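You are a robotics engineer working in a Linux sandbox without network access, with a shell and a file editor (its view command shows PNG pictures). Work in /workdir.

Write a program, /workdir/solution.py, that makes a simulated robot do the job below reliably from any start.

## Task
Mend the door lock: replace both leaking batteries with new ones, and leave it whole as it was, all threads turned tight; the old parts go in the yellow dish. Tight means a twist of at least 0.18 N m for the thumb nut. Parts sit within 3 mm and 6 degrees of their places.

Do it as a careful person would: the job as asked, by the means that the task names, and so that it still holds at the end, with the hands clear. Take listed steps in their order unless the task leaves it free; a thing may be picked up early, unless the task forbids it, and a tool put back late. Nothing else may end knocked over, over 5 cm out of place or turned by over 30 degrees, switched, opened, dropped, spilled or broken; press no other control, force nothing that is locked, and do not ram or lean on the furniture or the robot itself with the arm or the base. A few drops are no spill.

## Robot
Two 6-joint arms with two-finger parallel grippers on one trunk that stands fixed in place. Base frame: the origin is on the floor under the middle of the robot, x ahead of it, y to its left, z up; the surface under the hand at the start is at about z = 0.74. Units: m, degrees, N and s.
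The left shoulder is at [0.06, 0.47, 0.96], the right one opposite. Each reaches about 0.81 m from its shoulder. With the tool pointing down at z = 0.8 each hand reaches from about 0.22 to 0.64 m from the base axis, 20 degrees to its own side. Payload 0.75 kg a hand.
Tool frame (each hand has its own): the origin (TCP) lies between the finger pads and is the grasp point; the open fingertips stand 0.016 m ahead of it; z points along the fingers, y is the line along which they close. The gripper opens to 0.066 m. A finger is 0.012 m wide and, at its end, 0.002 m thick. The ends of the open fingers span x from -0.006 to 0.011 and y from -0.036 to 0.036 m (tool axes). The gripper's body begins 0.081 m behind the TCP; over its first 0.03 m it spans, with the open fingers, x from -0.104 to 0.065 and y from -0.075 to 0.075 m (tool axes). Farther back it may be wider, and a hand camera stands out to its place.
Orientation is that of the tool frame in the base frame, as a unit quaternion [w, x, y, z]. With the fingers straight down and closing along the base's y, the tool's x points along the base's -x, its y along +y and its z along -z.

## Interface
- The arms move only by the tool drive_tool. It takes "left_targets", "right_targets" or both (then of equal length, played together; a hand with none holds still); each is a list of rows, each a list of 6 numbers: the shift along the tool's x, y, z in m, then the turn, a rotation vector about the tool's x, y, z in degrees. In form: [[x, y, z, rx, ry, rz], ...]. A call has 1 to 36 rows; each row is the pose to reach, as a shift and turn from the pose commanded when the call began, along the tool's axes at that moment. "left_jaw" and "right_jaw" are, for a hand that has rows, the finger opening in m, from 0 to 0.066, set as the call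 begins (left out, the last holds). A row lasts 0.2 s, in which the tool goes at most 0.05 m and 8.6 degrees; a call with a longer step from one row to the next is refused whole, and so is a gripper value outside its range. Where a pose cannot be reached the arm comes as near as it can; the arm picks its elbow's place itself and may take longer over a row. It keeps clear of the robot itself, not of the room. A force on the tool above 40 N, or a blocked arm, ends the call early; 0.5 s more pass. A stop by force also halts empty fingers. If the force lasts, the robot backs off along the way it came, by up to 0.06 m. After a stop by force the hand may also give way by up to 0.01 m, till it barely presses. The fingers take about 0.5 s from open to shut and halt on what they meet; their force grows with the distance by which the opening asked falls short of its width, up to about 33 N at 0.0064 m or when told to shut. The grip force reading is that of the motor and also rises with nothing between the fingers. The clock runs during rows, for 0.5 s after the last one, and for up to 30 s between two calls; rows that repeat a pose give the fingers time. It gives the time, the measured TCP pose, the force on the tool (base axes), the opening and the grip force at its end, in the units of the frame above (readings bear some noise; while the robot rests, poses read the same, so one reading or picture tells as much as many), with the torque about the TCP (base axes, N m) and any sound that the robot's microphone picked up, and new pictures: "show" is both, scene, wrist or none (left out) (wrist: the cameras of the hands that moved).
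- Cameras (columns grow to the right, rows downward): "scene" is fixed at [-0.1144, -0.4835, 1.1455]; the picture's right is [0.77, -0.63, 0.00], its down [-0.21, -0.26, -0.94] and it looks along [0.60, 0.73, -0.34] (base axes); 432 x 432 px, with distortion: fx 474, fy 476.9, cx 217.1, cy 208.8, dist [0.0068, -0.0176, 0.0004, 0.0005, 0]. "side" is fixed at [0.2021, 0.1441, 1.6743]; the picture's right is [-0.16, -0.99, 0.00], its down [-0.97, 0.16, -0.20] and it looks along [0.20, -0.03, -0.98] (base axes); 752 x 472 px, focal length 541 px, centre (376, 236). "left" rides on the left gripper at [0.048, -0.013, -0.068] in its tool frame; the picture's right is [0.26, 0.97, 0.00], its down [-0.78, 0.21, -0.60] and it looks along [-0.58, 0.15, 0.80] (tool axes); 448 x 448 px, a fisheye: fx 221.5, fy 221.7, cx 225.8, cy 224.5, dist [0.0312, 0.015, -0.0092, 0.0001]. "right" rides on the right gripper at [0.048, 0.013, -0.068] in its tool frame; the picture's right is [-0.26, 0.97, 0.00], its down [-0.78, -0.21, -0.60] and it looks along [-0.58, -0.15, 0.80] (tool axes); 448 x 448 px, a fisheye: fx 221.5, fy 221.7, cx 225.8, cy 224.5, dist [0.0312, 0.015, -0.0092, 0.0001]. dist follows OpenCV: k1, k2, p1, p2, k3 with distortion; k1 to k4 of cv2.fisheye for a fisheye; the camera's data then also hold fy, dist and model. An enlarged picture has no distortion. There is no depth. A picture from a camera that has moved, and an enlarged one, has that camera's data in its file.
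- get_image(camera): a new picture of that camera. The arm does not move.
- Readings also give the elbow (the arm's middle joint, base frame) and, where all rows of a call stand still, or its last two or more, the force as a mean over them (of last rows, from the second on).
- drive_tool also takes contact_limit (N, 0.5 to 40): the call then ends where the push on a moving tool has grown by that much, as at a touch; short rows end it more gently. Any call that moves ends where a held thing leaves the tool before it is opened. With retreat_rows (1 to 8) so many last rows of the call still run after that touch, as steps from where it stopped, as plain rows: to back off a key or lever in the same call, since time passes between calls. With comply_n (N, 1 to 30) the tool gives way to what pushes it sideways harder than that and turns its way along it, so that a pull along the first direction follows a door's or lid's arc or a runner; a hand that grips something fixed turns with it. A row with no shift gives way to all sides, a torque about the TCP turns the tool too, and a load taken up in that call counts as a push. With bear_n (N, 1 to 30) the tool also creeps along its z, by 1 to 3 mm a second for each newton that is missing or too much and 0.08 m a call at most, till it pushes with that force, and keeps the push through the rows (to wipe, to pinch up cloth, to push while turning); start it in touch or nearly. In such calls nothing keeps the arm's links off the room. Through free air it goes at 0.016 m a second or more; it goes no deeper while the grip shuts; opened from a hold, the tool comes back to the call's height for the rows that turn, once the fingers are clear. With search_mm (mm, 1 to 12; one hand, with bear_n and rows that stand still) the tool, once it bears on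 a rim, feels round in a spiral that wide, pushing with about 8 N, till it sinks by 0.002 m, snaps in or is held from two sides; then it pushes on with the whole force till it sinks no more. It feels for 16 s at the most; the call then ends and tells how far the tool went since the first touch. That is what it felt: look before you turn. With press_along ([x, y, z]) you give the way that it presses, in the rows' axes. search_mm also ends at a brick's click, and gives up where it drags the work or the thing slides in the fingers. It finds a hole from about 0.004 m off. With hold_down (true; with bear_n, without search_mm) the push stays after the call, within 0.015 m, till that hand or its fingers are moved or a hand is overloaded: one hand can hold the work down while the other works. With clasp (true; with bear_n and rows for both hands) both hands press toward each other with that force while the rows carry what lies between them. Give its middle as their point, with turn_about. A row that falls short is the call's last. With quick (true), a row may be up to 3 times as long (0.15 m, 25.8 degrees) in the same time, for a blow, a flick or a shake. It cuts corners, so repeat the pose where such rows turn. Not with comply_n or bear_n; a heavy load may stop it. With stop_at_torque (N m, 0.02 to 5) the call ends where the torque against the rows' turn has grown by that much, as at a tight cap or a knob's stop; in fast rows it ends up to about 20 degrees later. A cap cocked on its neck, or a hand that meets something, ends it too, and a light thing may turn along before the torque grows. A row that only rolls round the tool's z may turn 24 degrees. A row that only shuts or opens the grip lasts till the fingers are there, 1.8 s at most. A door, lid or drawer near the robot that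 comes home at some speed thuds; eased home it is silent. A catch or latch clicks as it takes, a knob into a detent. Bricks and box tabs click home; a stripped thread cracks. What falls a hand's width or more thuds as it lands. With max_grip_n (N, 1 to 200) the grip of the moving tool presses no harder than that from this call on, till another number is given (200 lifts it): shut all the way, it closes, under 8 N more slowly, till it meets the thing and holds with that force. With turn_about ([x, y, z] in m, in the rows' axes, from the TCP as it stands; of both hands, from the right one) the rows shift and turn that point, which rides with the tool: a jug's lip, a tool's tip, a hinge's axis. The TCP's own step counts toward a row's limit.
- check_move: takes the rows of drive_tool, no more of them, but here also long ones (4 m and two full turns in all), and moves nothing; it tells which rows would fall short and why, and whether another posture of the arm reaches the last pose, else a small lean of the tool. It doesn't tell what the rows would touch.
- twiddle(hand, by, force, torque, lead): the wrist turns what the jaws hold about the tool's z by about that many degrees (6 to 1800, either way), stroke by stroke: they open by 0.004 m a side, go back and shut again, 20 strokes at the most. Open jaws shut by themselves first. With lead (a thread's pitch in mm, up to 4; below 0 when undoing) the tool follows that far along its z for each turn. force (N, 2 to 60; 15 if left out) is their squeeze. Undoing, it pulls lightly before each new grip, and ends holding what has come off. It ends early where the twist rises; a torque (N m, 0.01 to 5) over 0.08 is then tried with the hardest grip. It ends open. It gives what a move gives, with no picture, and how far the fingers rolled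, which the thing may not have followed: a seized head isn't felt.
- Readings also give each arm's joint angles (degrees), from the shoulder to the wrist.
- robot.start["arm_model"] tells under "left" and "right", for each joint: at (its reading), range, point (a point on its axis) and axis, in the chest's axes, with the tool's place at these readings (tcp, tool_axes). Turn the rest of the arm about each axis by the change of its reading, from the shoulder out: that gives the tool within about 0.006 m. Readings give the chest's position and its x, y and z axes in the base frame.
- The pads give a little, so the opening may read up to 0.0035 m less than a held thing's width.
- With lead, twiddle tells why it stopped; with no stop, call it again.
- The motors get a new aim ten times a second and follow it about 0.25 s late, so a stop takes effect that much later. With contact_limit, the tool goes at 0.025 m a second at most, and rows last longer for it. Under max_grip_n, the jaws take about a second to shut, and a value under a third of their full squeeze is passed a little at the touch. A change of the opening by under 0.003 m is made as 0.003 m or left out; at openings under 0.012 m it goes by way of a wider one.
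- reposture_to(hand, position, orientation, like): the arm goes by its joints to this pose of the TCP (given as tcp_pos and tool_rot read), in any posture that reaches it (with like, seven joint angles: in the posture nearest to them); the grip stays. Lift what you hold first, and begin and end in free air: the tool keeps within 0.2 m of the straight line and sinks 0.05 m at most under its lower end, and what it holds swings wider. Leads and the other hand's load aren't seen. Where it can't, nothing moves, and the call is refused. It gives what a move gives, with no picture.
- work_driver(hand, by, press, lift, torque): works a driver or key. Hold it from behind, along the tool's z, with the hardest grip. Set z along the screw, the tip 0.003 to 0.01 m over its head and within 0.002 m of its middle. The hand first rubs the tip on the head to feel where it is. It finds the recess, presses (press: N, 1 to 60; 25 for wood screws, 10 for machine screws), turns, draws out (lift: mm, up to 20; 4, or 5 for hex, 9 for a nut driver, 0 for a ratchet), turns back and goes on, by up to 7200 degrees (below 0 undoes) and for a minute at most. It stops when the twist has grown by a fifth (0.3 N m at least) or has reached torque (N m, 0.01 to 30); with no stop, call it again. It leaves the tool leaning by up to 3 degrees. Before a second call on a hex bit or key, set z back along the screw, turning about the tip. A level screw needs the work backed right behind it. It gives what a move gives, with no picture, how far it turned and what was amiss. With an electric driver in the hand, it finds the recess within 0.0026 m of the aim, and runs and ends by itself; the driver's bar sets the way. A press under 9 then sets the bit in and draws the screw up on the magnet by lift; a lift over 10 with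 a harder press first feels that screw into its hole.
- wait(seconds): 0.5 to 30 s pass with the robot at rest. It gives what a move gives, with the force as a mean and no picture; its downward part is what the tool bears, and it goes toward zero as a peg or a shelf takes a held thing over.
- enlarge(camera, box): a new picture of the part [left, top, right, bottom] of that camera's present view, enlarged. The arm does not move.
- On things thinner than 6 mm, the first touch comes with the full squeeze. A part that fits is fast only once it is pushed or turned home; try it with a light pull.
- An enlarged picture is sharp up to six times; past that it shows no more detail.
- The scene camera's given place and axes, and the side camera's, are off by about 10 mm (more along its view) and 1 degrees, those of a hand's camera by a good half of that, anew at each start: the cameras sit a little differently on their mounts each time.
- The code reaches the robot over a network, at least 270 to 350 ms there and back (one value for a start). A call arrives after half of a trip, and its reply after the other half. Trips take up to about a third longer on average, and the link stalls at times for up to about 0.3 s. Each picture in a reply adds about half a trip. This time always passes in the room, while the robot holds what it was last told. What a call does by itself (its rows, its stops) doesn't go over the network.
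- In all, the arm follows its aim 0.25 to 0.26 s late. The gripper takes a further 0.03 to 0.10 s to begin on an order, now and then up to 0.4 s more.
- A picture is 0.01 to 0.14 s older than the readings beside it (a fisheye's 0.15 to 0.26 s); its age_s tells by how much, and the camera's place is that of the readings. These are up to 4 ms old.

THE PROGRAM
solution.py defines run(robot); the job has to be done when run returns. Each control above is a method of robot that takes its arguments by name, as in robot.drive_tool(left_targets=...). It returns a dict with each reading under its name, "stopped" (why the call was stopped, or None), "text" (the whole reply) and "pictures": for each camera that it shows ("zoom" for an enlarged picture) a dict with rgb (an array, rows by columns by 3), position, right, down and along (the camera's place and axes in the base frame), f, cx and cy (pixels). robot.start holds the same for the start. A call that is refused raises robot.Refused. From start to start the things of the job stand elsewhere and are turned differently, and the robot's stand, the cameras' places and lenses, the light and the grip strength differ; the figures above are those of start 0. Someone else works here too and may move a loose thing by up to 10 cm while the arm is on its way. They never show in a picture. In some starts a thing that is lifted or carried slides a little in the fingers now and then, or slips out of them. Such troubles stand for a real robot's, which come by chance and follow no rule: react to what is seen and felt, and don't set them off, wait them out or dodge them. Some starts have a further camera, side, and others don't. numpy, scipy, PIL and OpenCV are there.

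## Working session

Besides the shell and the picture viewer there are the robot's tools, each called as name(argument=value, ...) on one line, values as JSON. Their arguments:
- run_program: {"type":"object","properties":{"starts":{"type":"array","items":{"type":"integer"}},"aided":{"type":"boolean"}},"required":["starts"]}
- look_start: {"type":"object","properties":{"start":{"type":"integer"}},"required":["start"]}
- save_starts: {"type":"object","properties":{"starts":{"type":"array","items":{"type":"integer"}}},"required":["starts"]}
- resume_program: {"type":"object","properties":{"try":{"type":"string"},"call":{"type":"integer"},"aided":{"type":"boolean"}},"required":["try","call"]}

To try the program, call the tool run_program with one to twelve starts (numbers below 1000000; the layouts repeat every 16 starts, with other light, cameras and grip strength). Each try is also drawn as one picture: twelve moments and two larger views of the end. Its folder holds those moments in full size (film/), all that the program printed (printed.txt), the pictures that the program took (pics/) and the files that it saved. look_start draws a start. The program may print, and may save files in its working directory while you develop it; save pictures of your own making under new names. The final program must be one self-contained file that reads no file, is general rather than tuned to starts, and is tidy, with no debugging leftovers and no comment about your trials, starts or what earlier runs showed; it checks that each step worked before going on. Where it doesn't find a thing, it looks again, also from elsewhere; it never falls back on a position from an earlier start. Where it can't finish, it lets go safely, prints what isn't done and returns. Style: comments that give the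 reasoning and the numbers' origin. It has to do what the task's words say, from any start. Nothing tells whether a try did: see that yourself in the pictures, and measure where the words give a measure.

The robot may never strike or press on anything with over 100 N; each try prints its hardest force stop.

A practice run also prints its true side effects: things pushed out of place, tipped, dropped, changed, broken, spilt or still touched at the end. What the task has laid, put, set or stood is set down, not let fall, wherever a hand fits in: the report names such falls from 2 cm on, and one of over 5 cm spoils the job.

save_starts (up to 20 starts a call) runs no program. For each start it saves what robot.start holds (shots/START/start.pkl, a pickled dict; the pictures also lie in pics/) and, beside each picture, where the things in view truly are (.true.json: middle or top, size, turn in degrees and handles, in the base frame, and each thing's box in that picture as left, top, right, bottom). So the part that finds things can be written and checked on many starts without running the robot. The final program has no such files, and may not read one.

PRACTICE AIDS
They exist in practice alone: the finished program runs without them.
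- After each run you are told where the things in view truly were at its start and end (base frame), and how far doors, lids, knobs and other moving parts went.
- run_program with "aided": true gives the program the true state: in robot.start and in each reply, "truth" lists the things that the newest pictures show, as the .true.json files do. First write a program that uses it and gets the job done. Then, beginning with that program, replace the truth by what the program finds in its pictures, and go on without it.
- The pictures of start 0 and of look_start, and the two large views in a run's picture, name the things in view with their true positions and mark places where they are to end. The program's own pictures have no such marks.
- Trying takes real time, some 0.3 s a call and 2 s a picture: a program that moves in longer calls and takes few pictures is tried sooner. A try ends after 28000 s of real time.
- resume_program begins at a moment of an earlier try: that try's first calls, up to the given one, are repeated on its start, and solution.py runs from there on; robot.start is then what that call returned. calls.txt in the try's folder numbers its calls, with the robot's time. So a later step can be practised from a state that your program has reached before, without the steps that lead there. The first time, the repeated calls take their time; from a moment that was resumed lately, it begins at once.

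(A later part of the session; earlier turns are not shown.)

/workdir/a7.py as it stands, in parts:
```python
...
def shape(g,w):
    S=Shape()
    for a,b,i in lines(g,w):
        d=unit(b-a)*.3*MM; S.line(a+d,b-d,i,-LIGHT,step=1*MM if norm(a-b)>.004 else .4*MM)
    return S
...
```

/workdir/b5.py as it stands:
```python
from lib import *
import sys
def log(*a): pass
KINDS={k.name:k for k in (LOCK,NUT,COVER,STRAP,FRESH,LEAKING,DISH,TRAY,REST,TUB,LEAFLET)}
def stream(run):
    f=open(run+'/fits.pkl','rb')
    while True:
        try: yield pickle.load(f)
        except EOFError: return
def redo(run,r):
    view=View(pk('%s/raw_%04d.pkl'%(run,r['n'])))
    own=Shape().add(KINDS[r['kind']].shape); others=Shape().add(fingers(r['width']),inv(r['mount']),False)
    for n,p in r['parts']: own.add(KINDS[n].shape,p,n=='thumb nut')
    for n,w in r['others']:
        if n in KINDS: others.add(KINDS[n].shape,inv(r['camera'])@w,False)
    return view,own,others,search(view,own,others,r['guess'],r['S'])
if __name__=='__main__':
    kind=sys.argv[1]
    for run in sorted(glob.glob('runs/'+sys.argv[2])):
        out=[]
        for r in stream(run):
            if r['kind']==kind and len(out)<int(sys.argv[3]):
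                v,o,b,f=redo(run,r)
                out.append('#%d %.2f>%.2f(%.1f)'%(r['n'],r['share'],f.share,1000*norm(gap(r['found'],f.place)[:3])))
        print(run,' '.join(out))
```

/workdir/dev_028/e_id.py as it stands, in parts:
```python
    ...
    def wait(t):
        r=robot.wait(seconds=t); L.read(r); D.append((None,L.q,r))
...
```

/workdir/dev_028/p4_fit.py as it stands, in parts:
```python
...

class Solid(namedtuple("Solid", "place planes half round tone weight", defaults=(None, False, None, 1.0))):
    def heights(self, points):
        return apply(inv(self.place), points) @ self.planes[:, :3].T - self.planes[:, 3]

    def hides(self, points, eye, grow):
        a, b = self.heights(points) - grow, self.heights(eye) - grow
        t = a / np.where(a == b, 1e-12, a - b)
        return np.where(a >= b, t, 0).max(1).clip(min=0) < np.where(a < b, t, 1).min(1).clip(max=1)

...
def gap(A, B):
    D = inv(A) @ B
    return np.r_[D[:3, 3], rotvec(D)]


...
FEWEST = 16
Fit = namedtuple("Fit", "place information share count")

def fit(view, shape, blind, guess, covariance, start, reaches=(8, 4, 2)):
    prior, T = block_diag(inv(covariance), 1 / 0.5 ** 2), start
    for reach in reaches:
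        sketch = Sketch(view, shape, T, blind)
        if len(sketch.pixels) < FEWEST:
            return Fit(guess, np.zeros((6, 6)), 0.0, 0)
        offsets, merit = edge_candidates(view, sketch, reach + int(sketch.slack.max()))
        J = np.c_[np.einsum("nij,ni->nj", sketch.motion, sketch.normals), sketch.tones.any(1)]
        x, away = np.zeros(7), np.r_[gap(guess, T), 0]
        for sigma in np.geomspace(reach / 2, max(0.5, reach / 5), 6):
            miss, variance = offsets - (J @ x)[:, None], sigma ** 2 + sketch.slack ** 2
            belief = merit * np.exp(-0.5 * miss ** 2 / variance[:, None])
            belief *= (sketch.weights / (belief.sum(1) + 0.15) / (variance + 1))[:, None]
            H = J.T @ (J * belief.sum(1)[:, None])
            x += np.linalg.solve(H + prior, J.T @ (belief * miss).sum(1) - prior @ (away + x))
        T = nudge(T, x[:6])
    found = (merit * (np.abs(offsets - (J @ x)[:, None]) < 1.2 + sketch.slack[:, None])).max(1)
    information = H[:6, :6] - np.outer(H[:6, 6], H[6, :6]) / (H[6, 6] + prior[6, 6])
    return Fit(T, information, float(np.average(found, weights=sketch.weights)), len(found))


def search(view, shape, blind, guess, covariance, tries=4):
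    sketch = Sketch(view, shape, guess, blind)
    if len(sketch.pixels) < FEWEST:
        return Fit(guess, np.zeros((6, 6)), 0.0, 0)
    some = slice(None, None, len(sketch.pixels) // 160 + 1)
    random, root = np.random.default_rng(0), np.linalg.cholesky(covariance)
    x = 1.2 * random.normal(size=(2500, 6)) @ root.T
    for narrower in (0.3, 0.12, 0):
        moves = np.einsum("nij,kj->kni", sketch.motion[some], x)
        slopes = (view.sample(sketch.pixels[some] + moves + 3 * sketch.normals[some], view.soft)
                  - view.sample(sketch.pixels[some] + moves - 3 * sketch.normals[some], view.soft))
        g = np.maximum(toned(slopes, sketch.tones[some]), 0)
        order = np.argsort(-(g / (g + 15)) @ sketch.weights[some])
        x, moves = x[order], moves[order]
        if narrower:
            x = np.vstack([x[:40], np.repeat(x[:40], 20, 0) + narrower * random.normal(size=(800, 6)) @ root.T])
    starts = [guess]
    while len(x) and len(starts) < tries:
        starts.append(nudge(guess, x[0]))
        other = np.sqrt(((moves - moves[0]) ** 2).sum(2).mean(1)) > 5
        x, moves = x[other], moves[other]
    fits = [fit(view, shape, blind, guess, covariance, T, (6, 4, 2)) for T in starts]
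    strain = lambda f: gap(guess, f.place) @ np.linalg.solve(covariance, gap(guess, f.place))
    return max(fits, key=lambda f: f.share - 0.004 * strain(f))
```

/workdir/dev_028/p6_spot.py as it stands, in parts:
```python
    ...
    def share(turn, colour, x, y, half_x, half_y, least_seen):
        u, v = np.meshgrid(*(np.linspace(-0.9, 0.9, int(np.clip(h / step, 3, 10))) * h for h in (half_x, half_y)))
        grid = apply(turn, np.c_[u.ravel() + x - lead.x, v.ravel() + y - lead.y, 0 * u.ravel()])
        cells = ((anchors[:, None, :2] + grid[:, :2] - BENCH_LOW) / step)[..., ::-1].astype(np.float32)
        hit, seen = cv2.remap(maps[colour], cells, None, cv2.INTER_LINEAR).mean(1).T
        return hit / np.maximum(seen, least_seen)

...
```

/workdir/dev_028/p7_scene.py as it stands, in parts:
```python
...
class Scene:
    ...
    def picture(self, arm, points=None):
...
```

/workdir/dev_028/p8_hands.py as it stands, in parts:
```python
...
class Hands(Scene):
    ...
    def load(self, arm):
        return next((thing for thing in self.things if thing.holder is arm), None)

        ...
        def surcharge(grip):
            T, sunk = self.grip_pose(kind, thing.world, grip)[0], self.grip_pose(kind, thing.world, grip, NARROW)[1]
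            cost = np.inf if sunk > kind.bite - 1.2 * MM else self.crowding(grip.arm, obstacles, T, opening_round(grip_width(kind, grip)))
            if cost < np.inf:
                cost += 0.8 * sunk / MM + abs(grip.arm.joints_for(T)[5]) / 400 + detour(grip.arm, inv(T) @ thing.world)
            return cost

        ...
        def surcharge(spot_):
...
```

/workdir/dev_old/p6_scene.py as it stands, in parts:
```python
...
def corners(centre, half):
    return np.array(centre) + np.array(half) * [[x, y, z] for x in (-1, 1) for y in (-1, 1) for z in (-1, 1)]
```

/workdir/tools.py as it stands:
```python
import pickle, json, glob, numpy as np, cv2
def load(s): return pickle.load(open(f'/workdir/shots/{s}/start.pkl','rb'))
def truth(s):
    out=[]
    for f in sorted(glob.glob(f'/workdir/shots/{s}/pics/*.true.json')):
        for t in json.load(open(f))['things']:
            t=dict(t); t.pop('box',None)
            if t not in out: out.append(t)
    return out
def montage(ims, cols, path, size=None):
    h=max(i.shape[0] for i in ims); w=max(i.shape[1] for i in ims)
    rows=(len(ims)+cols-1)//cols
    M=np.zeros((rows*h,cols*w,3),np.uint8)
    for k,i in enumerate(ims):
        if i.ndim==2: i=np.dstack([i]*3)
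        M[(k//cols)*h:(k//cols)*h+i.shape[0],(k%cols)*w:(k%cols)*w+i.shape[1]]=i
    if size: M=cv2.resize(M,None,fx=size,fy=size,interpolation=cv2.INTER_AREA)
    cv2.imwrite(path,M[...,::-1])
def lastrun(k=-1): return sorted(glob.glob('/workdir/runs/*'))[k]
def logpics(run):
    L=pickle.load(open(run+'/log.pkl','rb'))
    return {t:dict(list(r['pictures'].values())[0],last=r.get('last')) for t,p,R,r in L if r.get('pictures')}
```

```bash
cd /workdir; cat lib.py | head -20; cat > c8.py <<'E'
from b5 import *
for run in sorted(glob.glob('runs/028_*'))+['runs/027_start11']:
    out=[]
    for r in stream(run):
        if r['held'] and r['kind']!='fingers' and r['share']>.55:
            v,o,b,f=redo(run,r); s=gap(r['guess'],f.place)
            out.append('%s%d:%.0f'%(r['kind'][0],r['n'],s@f.information@s))
    print(run[5:],' '.join(out))
E
time python3 c8.py
```

```text
import glob,os
for _f in ['p1_base','p0_const','p2_arm','p3_cam','p4_fit']+[os.path.basename(f)[:-3] for f in sorted(glob.glob('/workdir/dev/p[5-9]*.py'))]:
    exec(compile(open(f'/workdir/dev/{_f}.py').read(),_f,'exec'))
from tools import *
np.set_printoptions(precision=2,suppress=True,linewidth=200)
def pk(f): return pickle.load(open(f,'rb'))
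def overlay(view,shape,T,z=1,blind=None,im=None,col=(0,255,0)):
    if im is None: im=cv2.resize(np.clip((view.rgb/255.)**.75*255,0,255).astype('u1'),None,fx=z,fy=z,interpolation=cv2.INTER_CUBIC)
    for u in Sketch(view,shape,T,blind or Shape()).pixels: cv2.circle(im,tuple(np.round((u+.5)*z-.5).astype(int)),0 if z==1 else 1,col,-1)
    return im
def cov(mm,deg): return np.diag(np.r_[np.ones(3)*mm*MM,np.ones(3)*deg]**2)
def log(*a): pass
028_start10 t79:11 t81:1 t137:7 t139:0 c154:87 c156:19 s175:41 s177:3 l197:341 l199:4 l220:334 l222:2 f253:140 f255:2 f274:19 f276:2 f281:0 f309:54 f311:1 f331:198 f333:1 f338:0 s359:11 s361:2 s367:0 c394:142 c396:40 c402:3 t419:112 t421:1 t426:1 t513:1 t515:2 t523:0
028_start13 t80:13 t82:0 t141:4 t143:0 c158:129 c160:22 s176:3 s178:30 l202:247 l204:12 l227:359 l229:9 f252:204 f254:0 f275:480 f277:1 f284:0 f307:174 f309:1 f315:1 s336:33 s338:24 s345:0 c366:361 c368:17 c375:3 t396:20 t398:1 t405:0 t492:1 t494:1 t500:0
028_start14 t81:4 t83:0 t142:4 t144:0 c164:280 c166:2 s186:8 s188:2 l211:100 l213:8 l241:90 l243:11 f263:57 f265:1 f272:5 f296:315 f298:6 f317:81 f319:2 f330:2 s356:17 s358:2 s364:0 c396:2138 c398:91 c420:114 c422:9 c426:9 t454:0 t456:0 t475:12 t477:0 t508:34 t510:1 t517:0 t613:8 t615:0 t621:0
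028_start16 t77:145 t79:1 t136:168 t138:0 c152:448 c154:70 s170:2 s172:1 l195:328 f244:442 f246:25 f264:1402 f266:0 f270:2 f292:465 f294:0 f312:87 f314:4 f319:2 s341:7 s343:1 s350:0 c373:1172 c375:55 c381:1 t399:49 t401:0 t408:0 t494:49 t496:1 t502:0
028_start18 t80:1 t82:1 t147:29 t149:0 c165:551 c167:3 s185:51 s187:1 l213:228 l215:6 l240:154 l242:4 l260:160 l262:9 f283:321 f285:6 f291:1 f318:179 f320:0 f341:42 f343:6 f352:1 s374:4 s376:1 s381:2 c407:780 c409:7 c415:2 t435:26 t437:1 t441:0 t532:92 t534:0 t544:0
028_start19 t83:3 t85:0 t146:10 t148:2 c163:184 c165:4 s183:1 s185:1 l208:189 l210:20 l239:351 l241:6 f260:17 f262:4 f284:139 f286:6 f294:0 f328:201 f330:2 f353:134 f355:2 f363:1 s389:159 s391:2 s400:1 c422:272 c424:13 c429:25 t451:48 t453:0 t455:0 t457:0 t474:14 t476:0 t483:0 t485:0 t487:0 t503:25 t505:0 t514:0 t612:16 t614:1 t630:108 t632:0 t638:0
028_start23 t83:9 t85:1 t147:29 t149:0 c165:360 c167:35 s184:3 s186:1 l212:361 l214:3 l240:260 l242:1 f261:63 f263:2 f280:5 f282:1 f288:1 f318:75 f320:1 f339:257 f341:1 f347:1 s368:11 s370:0 s380:0 c402:42 c404:55 c410:64 t428:8 t430:1 t435:0 t546:14 t548:2 t554:0
028_start9 t83:60 t85:0 t144:33 t146:1 c162:16 c164:3 s181:24 s183:3 l203:431 l205:8 l228:415 l230:5 f251:7 f253:3 f258:1 f287:321 f290:3 f295:2 s315:47 s317:2 s322:1 c346:149 c348:6 c354:8 t373:84 t375:0 t383:0 t472:28 t474:0 t482:0
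027_start11 t94:13 t96:1 t154:4 t156:0 c173:88 c175:13 s196:32 s198:1 l218:483 l220:4 l242:247 l244:5 f263:1837 f267:3 f273:1 f320:4509 f322:3 f346:673 f348:6 f351:4 s378:49 s380:1 s383:0 c406:204 c413:9 c417:8 t443:45 t445:0 t465:5 t470:1 t474:0 t564:14 t566:0 t581:3 t584:0 t588:0
real	0m33.937s
user	0m32.468s
sys	0m1.127s
```

```bash
cd /workdir; python3 - <<'E'
import json,glob,numpy as np,collections
R=collections.defaultdict(list)
for s in range(16):
    seen={}
    for f in glob.glob('shots/%d/pics/*.true.json'%s):
        d=json.load(open(f))
        d=d if isinstance(d,list) else d.get('things',d)
        for t in d:
            if 'centre' in t: seen[(t['name'],tuple(t['centre']))]=t
    for (n,c),t in seen.items(): R[n].append(list(c)+[t.get('yaw',0)])
for n,v in R.items():
    v=np.array(v); print(n,len(v),v.min(0),v.max(0))
E
```

```text
door lock 16 [ 3.24e-01  1.23e-01  7.78e-01 -1.26e+02] [  0.413   0.348   0.778 -71.   ]
battery cover 16 [ 2.98e-01  7.30e-02  7.79e-01 -1.26e+02] [  0.394   0.294   0.779 -71.   ]
fresh battery 32 [   0.284   -0.221    0.748 -179.   ] [  0.589   0.224   0.762 178.   ]
thumb nut 32 [ 2.92e-01  2.30e-02  8.03e-01 -1.26e+02] [  0.408   0.344   0.803 -71.   ]
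yellow dish 16 [  0.25   -0.188   0.758 -97.   ] [ 0.386  0.041  0.758 -4.   ]
repair tray 16 [ 3.07e-01  8.00e-03  7.47e-01 -9.70e+01] [  0.423   0.226   0.747 -83.   ]
cell rest 16 [  0.385  -0.18    0.753 -97.   ] [ 4.95e-01  4.70e-02  7.53e-01 -8.30e+01]
leaflet 12 [ 6.36e-01 -1.10e-02  8.73e-01 -1.00e+02] [  0.742   0.243   0.873 -81.   ]
recycling tub 15 [  0.418  -0.41    0.75  -90.   ] [  0.518  -0.21    0.75  -90.   ]
```

```bash
mkdir -p /workdir/fin && cd /workdir/fin && cat > a_head.py <<'E'
"""Mend the door lock: change its two leaking cells for fresh ones and close it up again.

From its plate upward the lock holds two cells, an orange strap, a black cover and, on two studs, two brass thumb
nuts. The program lays nuts, cover and strap aside, puts the leaking cells in the yellow dish, builds the lock up
again round the fresh cells and turns both nuts tight.

The arms are soft and truly lie millimetres and degrees from their readings, while the parts leave about a millimetre
of play. So every grip and every fit is aimed through the hand's own camera: colours tell roughly where a thing lies,
a wire model fitted to the edges in the picture tells exactly, and one Kalman filter shares each result out between
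the arm's errors, the camera's mount and the thing's place.

Units are m, degrees and N. A place or pose is a 4 x 4 matrix. Sizes of parts and fingers are as measured on them;
limits and tolerances of the robot are from its description.
"""
from collections import namedtuple
from contextlib import suppress
from functools import partial
from itertools import product
from operator import itemgetter

import cv2
import numpy as np
from scipy.linalg import block_diag
from scipy.ndimage import gaussian_filter1d, maximum_filter1d
from scipy.spatial.transform import Rotation


class Trouble(Exception):
    """The job cannot go on."""


class Setback(Trouble):
    """A step has failed in a way that a fresh look and another try may put right."""


# ---------------------------------------------------------------------------------------------------------------------
# Geometry
# ---------------------------------------------------------------------------------------------------------------------

inv, norm = np.linalg.inv, np.linalg.norm
MM = 0.001
X, Y, Z = np.eye(3)


def rot(degrees):
    """The matrix of a rotation vector."""
    return Rotation.from_rotvec(np.radians(degrees)).as_matrix()


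def rotvec(R):
    return np.degrees(Rotation.from_matrix(R[:3, :3]).as_rotvec())


def pose(R=None, p=(0, 0, 0)):
    T = np.eye(4)
    if R is not None:
        T[:3, :3] = R[:3, :3]
    T[:3, 3] = p
    return T


def shift(x=0.0, y=0.0, z=0.0):
    return pose(None, (x, y, z))


def spin(degrees):
    return pose(rot([0, 0, degrees]))


def apply(T, points):
    return np.asarray(points, float) @ T[:3, :3].T + T[:3, 3]


def nudge(T, x):
    """T after a small shift and turn x along its own axes."""
    return T @ pose(rot(x[3:]), x[:3])


def gap(A, B):
    """The nudge that takes A to B."""
    D = inv(A) @ B
    return np.r_[D[:3, 3], rotvec(D)]


def unit(v):
    v = np.asarray(v, float)
    return v / np.maximum(norm(v, axis=-1, keepdims=True), 1e-12)


def heading(v):
    return np.degrees(np.arctan2(v[1], v[0]))


def wrap(degrees):
    return (degrees + 180) % 360 - 180


def angle(a, b):
    return np.degrees(np.arccos(np.clip(unit(a) @ unit(b), -1, 1)))


def turn_onto(a, b):
    """The shortest turn from direction a to direction b."""
    return rot(angle(a, b) * unit(np.cross(a, b)))


def level(T, up=Z):
    """T rolled about its x until its z is nearest to up. A cell is round, so its roll means nothing."""
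    side = unit(np.cross(up, T[:3, 0]))
    return pose(np.c_[T[:3, 0], side, np.cross(T[:3, 0], side)], T[:3, 3])


def block(half, centre=(0, 0, 0), step=np.inf):
    """The corners of a box of these half sizes or, with a step, a grid of points through it."""
    sides = [np.linspace(-h, h, int(2 * h / step) + 2) if h else [0.0] for h in half]
    return np.stack(np.meshgrid(*sides), -1).reshape(-1, 3) + centre


def cheapest(options, surcharge, limit=np.inf):
    """Of (cost, option) pairs the option whose cost and surcharge add up to the least, or None if none is under the
    limit. Surcharges are slow to work out, so only options that can still win get one."""
    best = None
    for cost, option in sorted(options, key=itemgetter(0)):
        if cost >= limit:
            break
        cost += surcharge(option)
        if cost < limit:
            best, limit = option, cost
    return best


# ---------------------------------------------------------------------------------------------------------------------
# The arms
# ---------------------------------------------------------------------------------------------------------------------

DOWN = pose(np.diag([-1.0, 1.0, -1.0]))  # fingers straight down, closing along the base's y
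JOINTS = [0, 1, 3, 4, 5, 6]              # the third of the seven readings belongs to no joint of a six-joint arm

# The hand cameras' nominal places and axes (right, down, along) in the tool frame; the two are mirror images.
MOUNTS = {side: pose(Rotation.from_matrix([[0.256 * s, -0.7757, -0.5769],
                                           [0.9667, 0.2054 * s, 0.1527 * s],
                                           [0.0, -0.5967, 0.8024]]).as_matrix(), (0.0475, -0.0128 * s, -0.0678))
          for side, s in (("left", 1), ("right", -1))}


class Chain:
    """An arm's kinematics in the base frame, from the model that the robot hands over."""

    def __init__(self, start, side):
        model, chest = start["arm_model"][side], np.array(start["chest position"])
        self.at = np.array(model["at"])[JOINTS]
        self.limits = np.array(model["range"])[JOINTS]
        self.points = np.array(model["point"])[JOINTS] + chest
        self.axes = unit(np.array(model["axis"])[JOINTS])
        axes = Rotation.from_matrix(np.array(model["tool_axes"]).T).as_matrix()
        self.tool = pose(axes, np.array(model["tcp"]) + chest)

    def forward(self, q):
        """The tool's pose at joint angles q, and its Jacobian (m and degrees for a degree)."""
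        turns = rot(self.axes * (q - self.at)[:, None])
        T, axes, points = np.eye(4), np.zeros((6, 3)), np.zeros((6, 3))
        for i in range(6):
            axes[i], points[i] = T[:3, :3] @ self.axes[i], apply(T, self.points[i])
            T = T @ pose(turns[i], self.points[i] - turns[i] @ self.points[i])
        T = T @ self.tool
        return T, np.vstack([np.radians(np.cross(axes, T[:3, 3] - points)).T, axes.T])

    def miss(self, T, q):
        """The shift and turn that the tool lacks of T, and the Jacobian."""
        now, J = self.forward(q)
        return np.r_[T[:3, 3] - now[:3, 3], rotvec(T[:3, :3] @ now[:3, :3].T)], J

    def solve(self, T, q):
        """Joint angles for T by Newton's method from q, or None. Steps of 20 degrees at most keep the posture."""
        q = np.array(q, float)
        for _ in range(40):
            miss, J = self.miss(T, q)
            if norm(miss[:3]) < 1e-6 and norm(miss[3:]) < 1e-3:
                return q
            step = np.linalg.lstsq(J, miss, rcond=None)[0]
            q += step * min(1.0, 20 / np.abs(step).max())
        return None

    def margin(self, q):
        return min((q - self.limits[:, 0]).min(), (self.limits[:, 1] - q).min())


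class Arm:
    """One arm, steered by its joints, since that is where its errors sit.

    A joint is a spring with dry friction: it stands still anywhere within a dead band round its aim, and the load
    shifts that band. So a move leads each joint's aim by half the band the way that the joint is going, and band and
    shift are learnt from where the joint comes to rest.

    q holds the joints' readings and aim what they were last told. The true angles are q + offsets, and mount is the
    camera's true place in the tool frame; the Scene keeps those two up to date.
    """

    # Half of each joint's dead band in degrees: its friction over its stiffness.
    HALF_PLAY = np.array([0.18, 1.1, 0.45, 0.14, 0.2, 0.18])

    def __init__(self, robot, side):
        self.robot, self.side = robot, side
        self.chain = Chain(robot.start, side)
        self.offsets, self.mount = np.zeros(6), MOUNTS[side]
        self.take(robot.start)
        self.aim = self.q.copy()
        self.band = np.c_[np.zeros(6), self.HALF_PLAY]  # for each joint: its shift and its half width
        self.doubt = np.array([np.diag([h ** 2, (0.2 * h) ** 2]) for h in self.HALF_PLAY])

    def take(self, reply):
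        """Take over a reply's readings. Joint angles come rounded to 0.1 degrees, which is up to a millimetre at the
        tool; the tool's pose comes to 0.1 mm and sharpens them, each weighed by its rounding error."""
        w, x, y, z = reply[self.side + "_tool_rot"]
        T = pose(Rotation.from_quat([x, y, z, w]).as_matrix(), reply[self.side + "_tcp_pos"])
        q = np.array(reply[self.side + "_joint angles"])[JOINTS]
        miss, J = self.chain.miss(T, q)
        weight = 1 / np.array([0.05 * MM] * 3 + [0.04] * 3)
        self.q = q + np.linalg.lstsq(np.vstack([J * weight[:, None], np.eye(6) / 0.03]),
                                     np.r_[miss * weight, np.zeros(6)], rcond=None)[0]
        self.width = reply[self.side + "_gripper_width"]
        self.twist = T[:3, 2] @ reply[self.side + "_moment"]
        self.reply = reply

    def tool_at(self, q):
        return self.chain.forward(q + self.offsets)[0]

    @property
    def tool(self):
        return self.tool_at(self.q)

    @property
    def camera(self):
        return self.tool @ self.mount

    @property
    def shoulder(self):
        return self.chain.points[1]

    def distance(self, points):
        """How far from the shoulder points lie, on the level."""
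        return norm((points - self.shoulder)[..., :2], axis=-1)

    def outward(self, point):
        return unit((point - self.shoulder) * [1, 1, 0])

    def lean(self, point, degrees):
        """A turn about the point that tips the hand's body toward the shoulder, which lengthens the reach."""
        return shift(*point) @ pose(rot(degrees * np.cross(self.outward(point), Z))) @ shift(*-point)

    def joints_for(self, T):
        """The readings at which the tool is truly at T, always with the elbow up and the hand down, or None."""
        seed = np.array([-heading(T[:3, 3] - self.shoulder), 25, 85, 0, 65, 0])
        seed[5] = -wrap(heading((inv(self.chain.forward(seed)[0]) @ T)[:2, 0]))
        q = self.chain.solve(T, seed)
        if q is None:
            return None
        q -= self.offsets
        q[5] = wrap(q[5])
        return q if self.chain.margin(q) > 0.7 else None

    def leeway(self, T):
        """The degrees that are left at T to the nearest joint limit. The wrist's roll keeps 10 more from its wrap."""
        q = self.joints_for(T)
        return -np.inf if q is None else min(self.chain.margin(q), 170 - abs(q[5]))

    def reaches(self, T):
        """Whether T is in reach, with room for the lead of the aims and for later corrections."""
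        return self.leeway(T) > 4

    def drive(self, rows, aim, **options):
        """One call of the robot that ends at these aims. Tells whether it ran to its end."""
        self.take(self.robot.drive_tool(**{self.side + "_targets": rows}, **options))
        self.aim = aim
        if self.reply["stopped"]:
            # A stop sets the command to the measured pose, somewhere in the dead band.
            self.aim = self.q + self.band[:, 0]
            self.doubt[:, 0, 0] += self.HALF_PLAY ** 2
        return not self.reply["stopped"]

    def send(self, aims, jaw=None, **options):
        """Drive through joint aims, given to the robot as steps of the tool from the last command."""
        last = self.chain.forward(self.aim)[0]
        if jaw is not None:
            options[self.side + "_jaw"] = float(jaw)
        return self.drive([gap(last, self.chain.forward(a)[0]).tolist() for a in aims], aims[-1], **options)

    def in_rows(self, start, path):
        """The path in steps safely under a row's 0.05 m and 8.6 degrees."""
        rows = []
        for a, b in zip([start] + path, path):
            step = gap(self.chain.forward(a)[0], self.chain.forward(b)[0])
            rows.extend(np.linspace(a, b, int(max(norm(step[:3]) / 0.04, norm(step[3:]) / 7.6)) + 2)[1:])
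        return rows

    def follow(self, path, jaw=None, free=True, **options):
        """Take the joints along a path of readings. Tells whether nothing stopped them.

        In free air the aims end in the middle of their bands, so that the joints rest without strain. Against a thing
        (not free) the lead stays on as a push, and where the joints end says nothing about their friction."""
        centre, half = self.band.T
        path = self.in_rows(self.q, path)
        start, way, aims = self.q, np.zeros(6), []
        for before, after in zip([start] + path[:-1], path):
            way = np.where(np.abs(after - before) > 0.02, np.sign(after - before), way)
            if not aims:
                aims.append(before + centre + way * half)  # take up the play first, so that all joints start together
            aims.append(after + centre + way * half)
        # The last aim is held for a row more, as the arm follows 0.25 s late.
        aims = self.in_rows(self.aim, aims + aims[-1:] + [path[-1] + centre] * free)
        for i in range(0, len(aims), 36):
            if not self.send(aims[i:i + 36], jaw, **options):
                return False
        if free:
            self.learn(path[-1] - self.q, way, norm((self.q - start)[:3]))
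        return True

    def learn(self, miss, way, travelled):
        """A Kalman step for each joint that moved: it falls short by the error in shift + way * half width. The load,
        and with it the shift, changes with the posture, so the doubt grows with the degrees travelled."""
        for j in np.flatnonzero(way):
            P, h = self.doubt[j], np.array([1.0, way[j]])
            P += np.diag([0.03, 0.01]) ** 2 * (1 + travelled ** 2) * self.HALF_PLAY[j] ** 2 + np.diag([0.04 ** 2, 0])
            gain = P @ h / (h @ P @ h + 0.1 ** 2)
            self.band[j] += gain * np.clip(miss[j], -1, 1)  # a miss of over a degree is a touch, not friction
            P -= np.outer(gain, h @ P)
        self.band[:, 1] = np.clip(self.band[:, 1], 0.4 * self.HALF_PLAY, 1.7 * self.HALF_PLAY)

    def line(self, T, step):
        """A path on which the TCP goes straight to T while the joints turn evenly, so the wrist never wraps."""
        goal = self.joints_for(T)
        if goal is None:
            raise Setback("a pose is out of the %s arm's reach" % self.side)
        here, turn = self.tool[:3, 3], np.abs(goal - self.q)[[0, 3, 4, 5]].sum()
        n = int(np.ceil(max(1, norm(T[:3, 3] - here) / step, turn / 7)))
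        path = []
        for t in np.arange(1, n + 1) / n:
            q = self.q + self.offsets + t * (goal - self.q)
            straight = self.chain.solve(pose(self.chain.forward(q)[0], here + t * (T[:3, 3] - here)), q)
            path.append((q if straight is None else straight) - self.offsets)
        return path

    def move(self, T, step=0.03, **options):
        """Go straight to T, by this step a row."""
        return self.follow(self.line(T, step), **options)

    def wrist_step(self, sideways):
        """A level shift of the TCP made by the two wrist joints alone. They have the least play, and the hand is so
        long that a millimetre tilts it by under half a degree."""
        step = np.zeros(6)
        step[3:5] = np.linalg.solve(self.chain.forward(self.q)[1][:2, 3:5], sideways[:2])
        return step

    def settle(self, T, within):
        """Come to T within this much sideways: with the whole arm as near as its friction allows, then by the wrist."""
        for attempt in range(6):
            miss = T[:3, 3] - self.tool[:3, 3]
            upright = attempt > 2 or abs(miss[2]) < 1.6 * MM and norm(gap(self.tool, T)[3:]) < 0.8
            if upright and norm(miss[:2]) < within:
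                return
            if upright and norm(miss[:2]) < (2.5 + 0.5 * attempt) * MM:
                self.follow([self.q + self.wrist_step(miss)])
            else:
                self.move(T)

    def lower(self, T):
        """Go slowly along the fingers to T. Tells whether they got there; 3 mm short is more than friction explains."""
        for _ in range(3):
            if not self.move(T, 0.005):
                return False
            if gap(T, self.tool)[2] > -0.8 * MM:
                break
        return gap(T, self.tool)[2] > -3 * MM

    def wiggle(self, radius):
        """Three circles that widen and close again, with the push kept on, for a part that stands on a rim."""
        spiral = [radius * np.sin(np.pi * t) * rot([0, 0, 1080 * t]) @ X for t in np.linspace(0, 1, 30)]
        self.send([self.aim + self.wrist_step(point) for point in spiral])

    def jaws(self, opening):
        """Set the opening and stand for four rows: the fingers need 0.5 s and may begin 0.5 s late."""
        self.send([self.aim] * 4, opening)

    def roll(self, to, rate=22, **options):
        """Turn the last joint alone to this angle, by rate degrees a row (24 are allowed). It turns against the
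        tool's z. Tells whether it got there."""
        n = max(1, int(np.ceil(abs(to - self.aim[5]) / rate)))
        for wrists in np.array_split(np.linspace(self.aim[5], to, n + 1)[1:], (n + 35) // 36):
            rows = [[0, 0, 0, 0, 0, self.aim[5] - wrist] for wrist in wrists]
            if not self.drive(rows, np.r_[self.aim[:5], wrists[-1]], **options):
                return False
        return True

    def settled_twist(self):
        """The torque about the fingers at rest, as a mean of three readings against their noise."""
        twists = []
        for _ in range(3):
            self.take(self.robot.wait(seconds=0.5))
            twists.append(self.twist)
        return np.mean(twists)


E
cat > b_vision.py <<'E'
# ---------------------------------------------------------------------------------------------------------------------
# Pictures and wire models
# ---------------------------------------------------------------------------------------------------------------------

# Tones: weights of red, green and blue whose sum rises on going across an edge into the thing. With ANY, a step of
# brightness either way counts.
ANY = np.zeros(3)
LIGHT = np.array([0.58, 0.58, 0.58])
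WARM = np.array([0.7, 0.3, -1.0])
RED = np.array([1.0, -1.3, 0.3])
BLUE = np.array([-0.8, -0.2, 1.0])
ORANGE = np.array([1.0, -0.2, -0.8])
GREY = np.array([0.3, -2.4, 1.6])  # against the green bench


class View:
    """A picture and its lens. Points are given in the camera's frame."""

    def __init__(self, picture):
        self.image = picture["rgb"].astype(np.float32)
        self.soft = cv2.GaussianBlur(self.image, (0, 0), 1.5)
        self.size = np.array(self.image.shape[1::-1])
        # Most of a picture is plain, so the median slope is that of its grain (a deviation is 1.5 medians).
        slopes = cv2.Sobel(cv2.blur(self.image @ LIGHT, (3, 3)), -1, 1, 0) / 8
        self.grain = max(0.15, 1.5 * np.median(np.abs(slopes)))
        self.focal = np.array([picture["f"], picture.get("fy", picture["f"])])
        self.centre = np.array([picture["cx"], picture["cy"]])
        self.fisheye = picture["dist"] if picture.get("model") == "fisheye" else None

    def project(self, P):
        if self.fisheye is None:
            return P[..., :2] / np.maximum(P[..., 2:], 1e-4) * self.focal + self.centre
        r = np.maximum(np.hypot(P[..., 0], P[..., 1]), 1e-9)
        t = np.arctan2(r, P[..., 2])
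        bent = t * np.polyval([*self.fisheye[::-1], 1], t * t)
        return P[..., :2] * (bent / r)[..., None] * self.focal + self.centre

    def shows(self, P):
        """Which points lie 4 px inside the picture and within the 61 degrees of the axis that the fisheye fills."""
        pixels = self.project(P)
        return ((pixels > 4) & (pixels < self.size - 5)).all(-1) & (P[..., 2] > 0.01) & (unit(P)[..., 2] > 0.48)

    def sample(self, pixels, soft=False):
        flat = pixels.reshape(len(pixels), -1, 2).astype(np.float32)
        colours = cv2.remap(self.soft if soft else self.image, flat, None, cv2.INTER_LINEAR,
                            borderMode=cv2.BORDER_REPLICATE)
        return colours.reshape(*pixels.shape[:-1], -1)


# An edge is kept as rows, one for each of its points, with these columns. Slack is how far the edge that shows may
# lie from the point, as on a chamfer, where the light decides which of its two borders stands out.
POINT, TANGENT, INWARD, TONE, WEIGHT, SLACK = slice(0, 3), slice(3, 6), slice(6, 9), slice(9, 12), 12, 13


def edge_rows(points, tangents, inward, tone, weight, slack):
    ones = np.ones((len(points), 1))
    return np.c_[points, unit(tangents) * ones, unit(inward) * ones, tone * ones, weight * ones, slack * ones]


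def line_rows(a, b, inward, tone, weight, step=2 * MM, slack=0.0):
    """Points along a line, short of its ends, where other edges meet it."""
    n = int(np.clip(round(norm(b - a) / step), 2, 60))
    t = (np.arange(n)[:, None] + 0.75) / (n + 0.5)
    return edge_rows(a + t * (b - a), b - a, inward, tone, weight, slack)


def ring_rows(centre, radius, tone, weight, slack=0.0):
    """Points round a level ring, some 2 mm apart."""
    t = np.linspace(0, 2 * np.pi, max(14, int(radius / (0.3 * MM))), endpoint=False)
    out = np.c_[np.cos(t), np.sin(t), 0 * t]
    return edge_rows(centre + radius * out, np.cross(Z, out), -out, tone, weight, slack)


def carry(T, rows):
    R = T[:3, :3]
    return np.c_[apply(T, rows[:, POINT]), rows[:, TANGENT] @ R.T, rows[:, INWARD] @ R.T, rows[:, TONE.start:]]


class Solid(namedtuple("Solid", "place planes half round tone weight", defaults=(None, False, None, 1.0))):
    """A convex body, bounded by planes (normal, distance). A box or a post with a tone also shows its outline."""

    def heights(self, points):
        return apply(inv(self.place), points) @ self.planes[:, :3].T - self.planes[:, 3]

    def hides(self, points, eye, grow):
        """Whether the line from a point to the eye is inside all planes before it leaves one."""
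        a, b = self.heights(points) - grow, self.heights(eye) - grow
        t = a / np.where(a == b, 1e-12, a - b)
        return np.where(a >= b, t, 0).max(1).clip(min=0) < np.where(a < b, t, 1).min(1).clip(max=1)

    def outline(self, eye):
        """The edges between a face that looks toward the eye and one that looks away."""
        eye, half, rows = apply(inv(self.place), eye), self.half, []

        def faces(point, normal):
            return ((eye - point) * normal).sum(-1) > 0

        if self.round:
            for end in (-Z, Z):
                rim = ring_rows(half[2] * end, half[0], self.tone, self.weight)
                rim = rim[faces(rim[:, POINT], -rim[:, INWARD]) != faces(rim[:, POINT], end)]
                rim[:, INWARD] = unit(rim[:, INWARD] - end)
                rows.append(rim)
            if norm(eye[:2]) > half[0]:
                for side in (-1, 1):
                    out = rot([0, 0, heading(eye) + side * np.degrees(np.arccos(half[0] / norm(eye[:2])))]) @ X
                    rows.append(line_rows(half * (out - Z), half * (out + Z), -out, self.tone, self.weight))
        else:
            for along, u, v in ((X, Y, Z), (Y, Z, X), (Z, X, Y)):
                for a, b in ((u, v), (u, -v), (-u, v), (-u, -v)):
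                    if faces(half * a, a) != faces(half * b, b):
                        ends = half * (a + b - along), half * (a + b + along)
                        rows.append(line_rows(*ends, -a - b, self.tone, self.weight))
        return carry(self.place, np.vstack(rows))


class Shape:
    """A wire model: edges to look for, and solids that hide edges and stand in the hand's way."""

    def __init__(self):
        self.rows, self.solids, self.outlined = [np.zeros((0, 14))], [], []

    def line(self, a, b, inward, tone=ANY, weight=1.0, **options):
        self.rows.append(line_rows(a, b, inward, tone, weight, **options))
        return self

    def ring(self, centre, radius, tone=ANY, weight=1.0, slack=0.0):
        self.rows.append(ring_rows(np.array(centre), radius, tone, weight, slack))
        return self

    def frame(self, centre, half_x, half_y, corner, tone=ANY, weight=1.0, **options):
        """A level rectangle without its rounded corners."""
        for along, across, a, b in ((X, Y, half_x, half_y), (Y, X, half_y, half_x)):
            for s in (-1, 1):
                middle, reach = centre + s * b * across, (a - corner) * along
                self.line(middle - reach, middle + reach, -s * across, tone, weight, **options)
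        return self

    def solid(self, solid):
        self.solids.append(solid)
        if solid.tone is not None:
            self.outlined.append(solid)
        return self

    def box(self, centre, half, tone=None):
        planes = np.c_[np.r_[np.eye(3), -np.eye(3)], np.tile(half, 2)]
        return self.solid(Solid(shift(*centre), planes, np.array(half), False, tone))

    def basin(self, half, wall, tone):
        """The outline of a box, but only its four walls are solid."""
        self.outlined += Shape().box((0, 0, 0), half, tone).solids
        for side in (X, -X, Y, -Y):
            self.box(side * (np.array(half) - wall / 2), np.where(side, wall / 2, half))
        return self

    def post(self, x, y, foot, top, radius, tone=None, weight=1.0):
        """An upright cylinder; as a solid it is a prism of 24 sides that just stays inside its outline."""
        t, half = np.arange(24) * np.pi / 12, np.array([radius, radius, (top - foot) / 2])
        planes = np.r_[np.c_[np.cos(t), np.sin(t), 0 * t, np.full(24, 0.995 * radius)], [[*Z, half[2]], [*-Z, half[2]]]]
        return self.solid(Solid(shift(x, y, (foot + top) / 2), planes, half, True, tone, weight))

    def wedge(self, *faces):
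        """A solid between faces, each given by a point and its outward normal."""
        planes = np.array([[*unit(normal), unit(normal) @ point] for point, normal in faces])
        return self.solid(Solid(np.eye(4), planes))

    def add(self, other, place=np.eye(4), edges=True):
        self.solids += [solid._replace(place=place @ solid.place) for solid in other.solids]
        if edges:
            self.rows += [carry(place, rows) for rows in other.rows]
            self.outlined += [solid._replace(place=place @ solid.place) for solid in other.outlined]
        return self

    def hides(self, points, eye, grow):
        hidden = np.zeros(len(points), bool)
        for solid in self.solids:
            hidden |= solid.hides(points, eye, grow)
        return hidden

    def edges(self, eye):
        """The edge points that the eye sees. The solids shrink a little, so as not to hide their own edges."""
        rows = np.vstack(self.rows + [solid.outline(eye) for solid in self.outlined])
        return rows[~self.hides(rows[:, POINT], eye, -0.2 * MM)]


class Obstacles:
    """A shape's solids, stacked so that many points are tested at once."""

    def __init__(self, shape):
        planes = [(solid.planes * [1, 1, 1, -1]) @ inv(solid.place) for solid in shape.solids]
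        self.planes, self.firsts = np.vstack(planes), np.cumsum([0] + [len(p) for p in planes[:-1]])

    def clearance(self, points):
        """How far each point stands out from the nearest solid; near a corner it errs on the safe side."""
        heights = self.planes[:, :3] @ points.T + self.planes[:, 3:]
        return np.maximum.reduceat(heights, self.firsts).min(0)


class Sketch:
    """A shape at place T as the picture should show it, without what the blind shape hides: its edge points in
    pixels, their inward normals, and how they move with a nudge of the place."""

    def __init__(self, view, shape, T, blind):
        rows = shape.edges(inv(T)[:3, 3])
        P = apply(T, rows[:, POINT])
        rows = rows[view.shows(P) & ~blind.hides(P, np.zeros(3), 0.7 * MM)]
        self.pixels, self.tones, self.weights = view.project(apply(T, rows[:, POINT])), rows[:, TONE], rows[:, WEIGHT]

        def towards(way):
            return (view.project(apply(T, rows[:, POINT] + 1e-5 * way)) - self.pixels) / 1e-5

        normals, inward = unit(towards(rows[:, TANGENT]))[:, ::-1] * [1, -1], towards(rows[:, INWARD])
        self.normals = normals * np.where((inward * normals).sum(1) < 0, -1, 1)[:, None]
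        self.slack = rows[:, SLACK] * norm(inward, axis=1)
        G = np.stack([towards(axis) for axis in np.eye(3)], 2)
        self.motion = np.concatenate([G, np.radians(np.cross(rows[:, None, POINT], G))], 2)


def toned(slopes, tones):
    return np.where(tones.any(-1), (slopes * tones).sum(-1), np.abs(slopes @ LIGHT))


def edge_candidates(view, sketch, reach):
    """For each point of the sketch, the six strongest edges within reach px along its normal: their offsets, and
    their merits from 0 to 1. An edge counts from three times the grain on; beyond that its strength matters little,
    since a shadow may well be stronger than the true edge."""
    s = np.arange(-reach - 2, reach + 2.01, 0.5)
    across, along = sketch.normals[:, None, None], sketch.normals[:, None, None, ::-1] * [1, -1]
    grid = sketch.pixels[:, None, None] + s[:, None, None] * across + np.arange(-2, 3)[:, None] * along
    strips = view.sample(grid).mean(2)
    g = toned(2 * gaussian_filter1d(strips, 1.5, axis=1, order=1, mode="nearest"), sketch.tones[:, None])
    left, mid, right = g[:, :-2], g[:, 1:-1], g[:, 2:]
    peaks = np.where((mid >= left) & (mid > right) & (mid > 0), mid, 0)
    best = np.argsort(-peaks, axis=1)[:, :6]
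    strength, slant, bend = (np.take_along_axis(a, best, 1) for a in (peaks, left - right, left - 2 * mid + right))
    offset = s[1:-1][best] + 0.25 * slant / np.minimum(bend, -1e-6)  # the top of a parabola through three samples
    clear = strength ** 2 / (strength ** 2 + (3 * view.grain) ** 2)
    return np.clip(offset, -reach - 2, reach + 2), clear ** 2 * (strength / np.maximum(strength[:, :1], 1e-6)) ** 0.35


# A fit's information is the inverse covariance that the picture alone gives to a nudge of the place, and its share
# is the part of the count edge points in view that found an edge. A thing in plain view reaches a share of 0.7 to 1,
# and a model on chance edges stays under 0.5, unless it has so few points that it fits anywhere.
Fit = namedtuple("Fit", "place information share count")
FEWEST = 16


def fit(view, shape, blind, guess, covariance, start):
    """Draw the shape from start onto the nearest edges, held by the guess as firmly as its covariance says.

    Each point believes in its candidates by merit and nearness, or in none (0.15), and the nearness narrows step by
    step. A seventh unknown takes up the half pixel by which blur moves all bright-to-dark edges alike."""
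    prior, T = block_diag(inv(covariance), 1 / 0.5 ** 2), start
    for reach in (6, 4, 2):
        sketch = Sketch(view, shape, T, blind)
        if len(sketch.pixels) < FEWEST:
            return Fit(guess, np.zeros((6, 6)), 0.0, 0)
        offsets, merit = edge_candidates(view, sketch, reach + int(sketch.slack.max()))
        J = np.c_[np.einsum("nij,ni->nj", sketch.motion, sketch.normals), sketch.tones.any(1)]
        x, away = np.zeros(7), np.r_[gap(guess, T), 0]
        for sigma in np.geomspace(reach / 2, max(0.5, reach / 5), 6):
            miss, variance = offsets - (J @ x)[:, None], sigma ** 2 + sketch.slack ** 2
            belief = merit * np.exp(-0.5 * miss ** 2 / variance[:, None])
            belief *= (sketch.weights / (belief.sum(1) + 0.15) / (variance + 1))[:, None]
            H = J.T @ (J * belief.sum(1)[:, None])
            x += np.linalg.solve(H + prior, J.T @ (belief * miss).sum(1) - prior @ (away + x))
        T = nudge(T, x[:6])
    found = (merit * (np.abs(offsets - (J @ x)[:, None]) < 1.2 + sketch.slack[:, None])).max(1)
    information = H[:6, :6] - np.outer(H[:6, 6], H[6, :6]) / (H[6, 6] + prior[6, 6])
    return Fit(T, information, float(np.average(found, weights=sketch.weights)), len(found))


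def search(view, shape, blind, guess, covariance):
    """The best fit anywhere within the guess's covariance.

    A fit reaches only 6 px, so places are drawn at random and rated on the softened picture, twice more round the
    best 40. The guess and the three best places that lie over 5 px apart are then fitted."""
    sketch = Sketch(view, shape, guess, blind)
    if len(sketch.pixels) < FEWEST:
        return Fit(guess, np.zeros((6, 6)), 0.0, 0)
    some = slice(None, None, len(sketch.pixels) // 160 + 1)
    random, root = np.random.default_rng(0), np.linalg.cholesky(covariance)
    x = 1.2 * random.normal(size=(2500, 6)) @ root.T
    for narrower in (0.3, 0.12, 0):
        moves = np.einsum("nij,kj->kni", sketch.motion[some], x)
        inside, outside = (view.sample(sketch.pixels[some] + moves + s * sketch.normals[some], True) for s in (3, -3))
        g = np.maximum(toned(inside - outside, sketch.tones[some]), 0)
        order = np.argsort(-(g / (g + 15)) @ sketch.weights[some])  # steps over 15 grey levels count much alike
        x, moves = x[order], moves[order]
        if narrower:
            x = np.vstack([x[:40], np.repeat(x[:40], 20, 0) + narrower * random.normal(size=(800, 6)) @ root.T])
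    starts = [guess]
    while len(x) and len(starts) < 4:
        starts.append(nudge(guess, x[0]))
        other = np.sqrt(((moves - moves[0]) ** 2).sum(2).mean(1)) > 5
        x, moves = x[other], moves[other]

    def worth(found):
        """Five deviations from the guess have to earn a tenth more share."""
        away = gap(guess, found.place)
        return found.share - 0.004 * away @ np.linalg.solve(covariance, away)

    return max((fit(view, shape, blind, guess, covariance, T) for T in starts), key=worth)


E
grep -n "reaches=\|fit(view" ../dev/p*.py; grep -n "\.ray(\|\.read\b\|\.force\|\.rgb" ../dev/p*.py
```

```text
../dev/p4_fit.py:184:def fit(view, shape, blind, guess, covariance, start, reaches=(8, 4, 2)):
../dev/p4_fit.py:226:    fits = [fit(view, shape, blind, guess, covariance, T, (6, 4, 2)) for T in starts]
../dev/p2_arm.py:33:        self.read = self.chain.forward(self.q)[0]
../dev/p2_arm.py:35:        self.force = np.array(reply[self.side + "_contact_force"])
../dev/p2_arm.py:36:        self.twist = self.read[:3, 2] @ reply[self.side + "_moment"]
../dev/p3_cam.py:5:        self.rgb = picture["rgb"]
../dev/p3_cam.py:6:        self.image = self.rgb.astype(np.float32)
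../dev/p3_cam.py:32:        inside = (pixels > margin) & (pixels < np.array(self.rgb.shape[1::-1]) - 1 - margin)
../dev/p7_scene.py:151:        size = np.array(lens.rgb.shape[1::-1])
```

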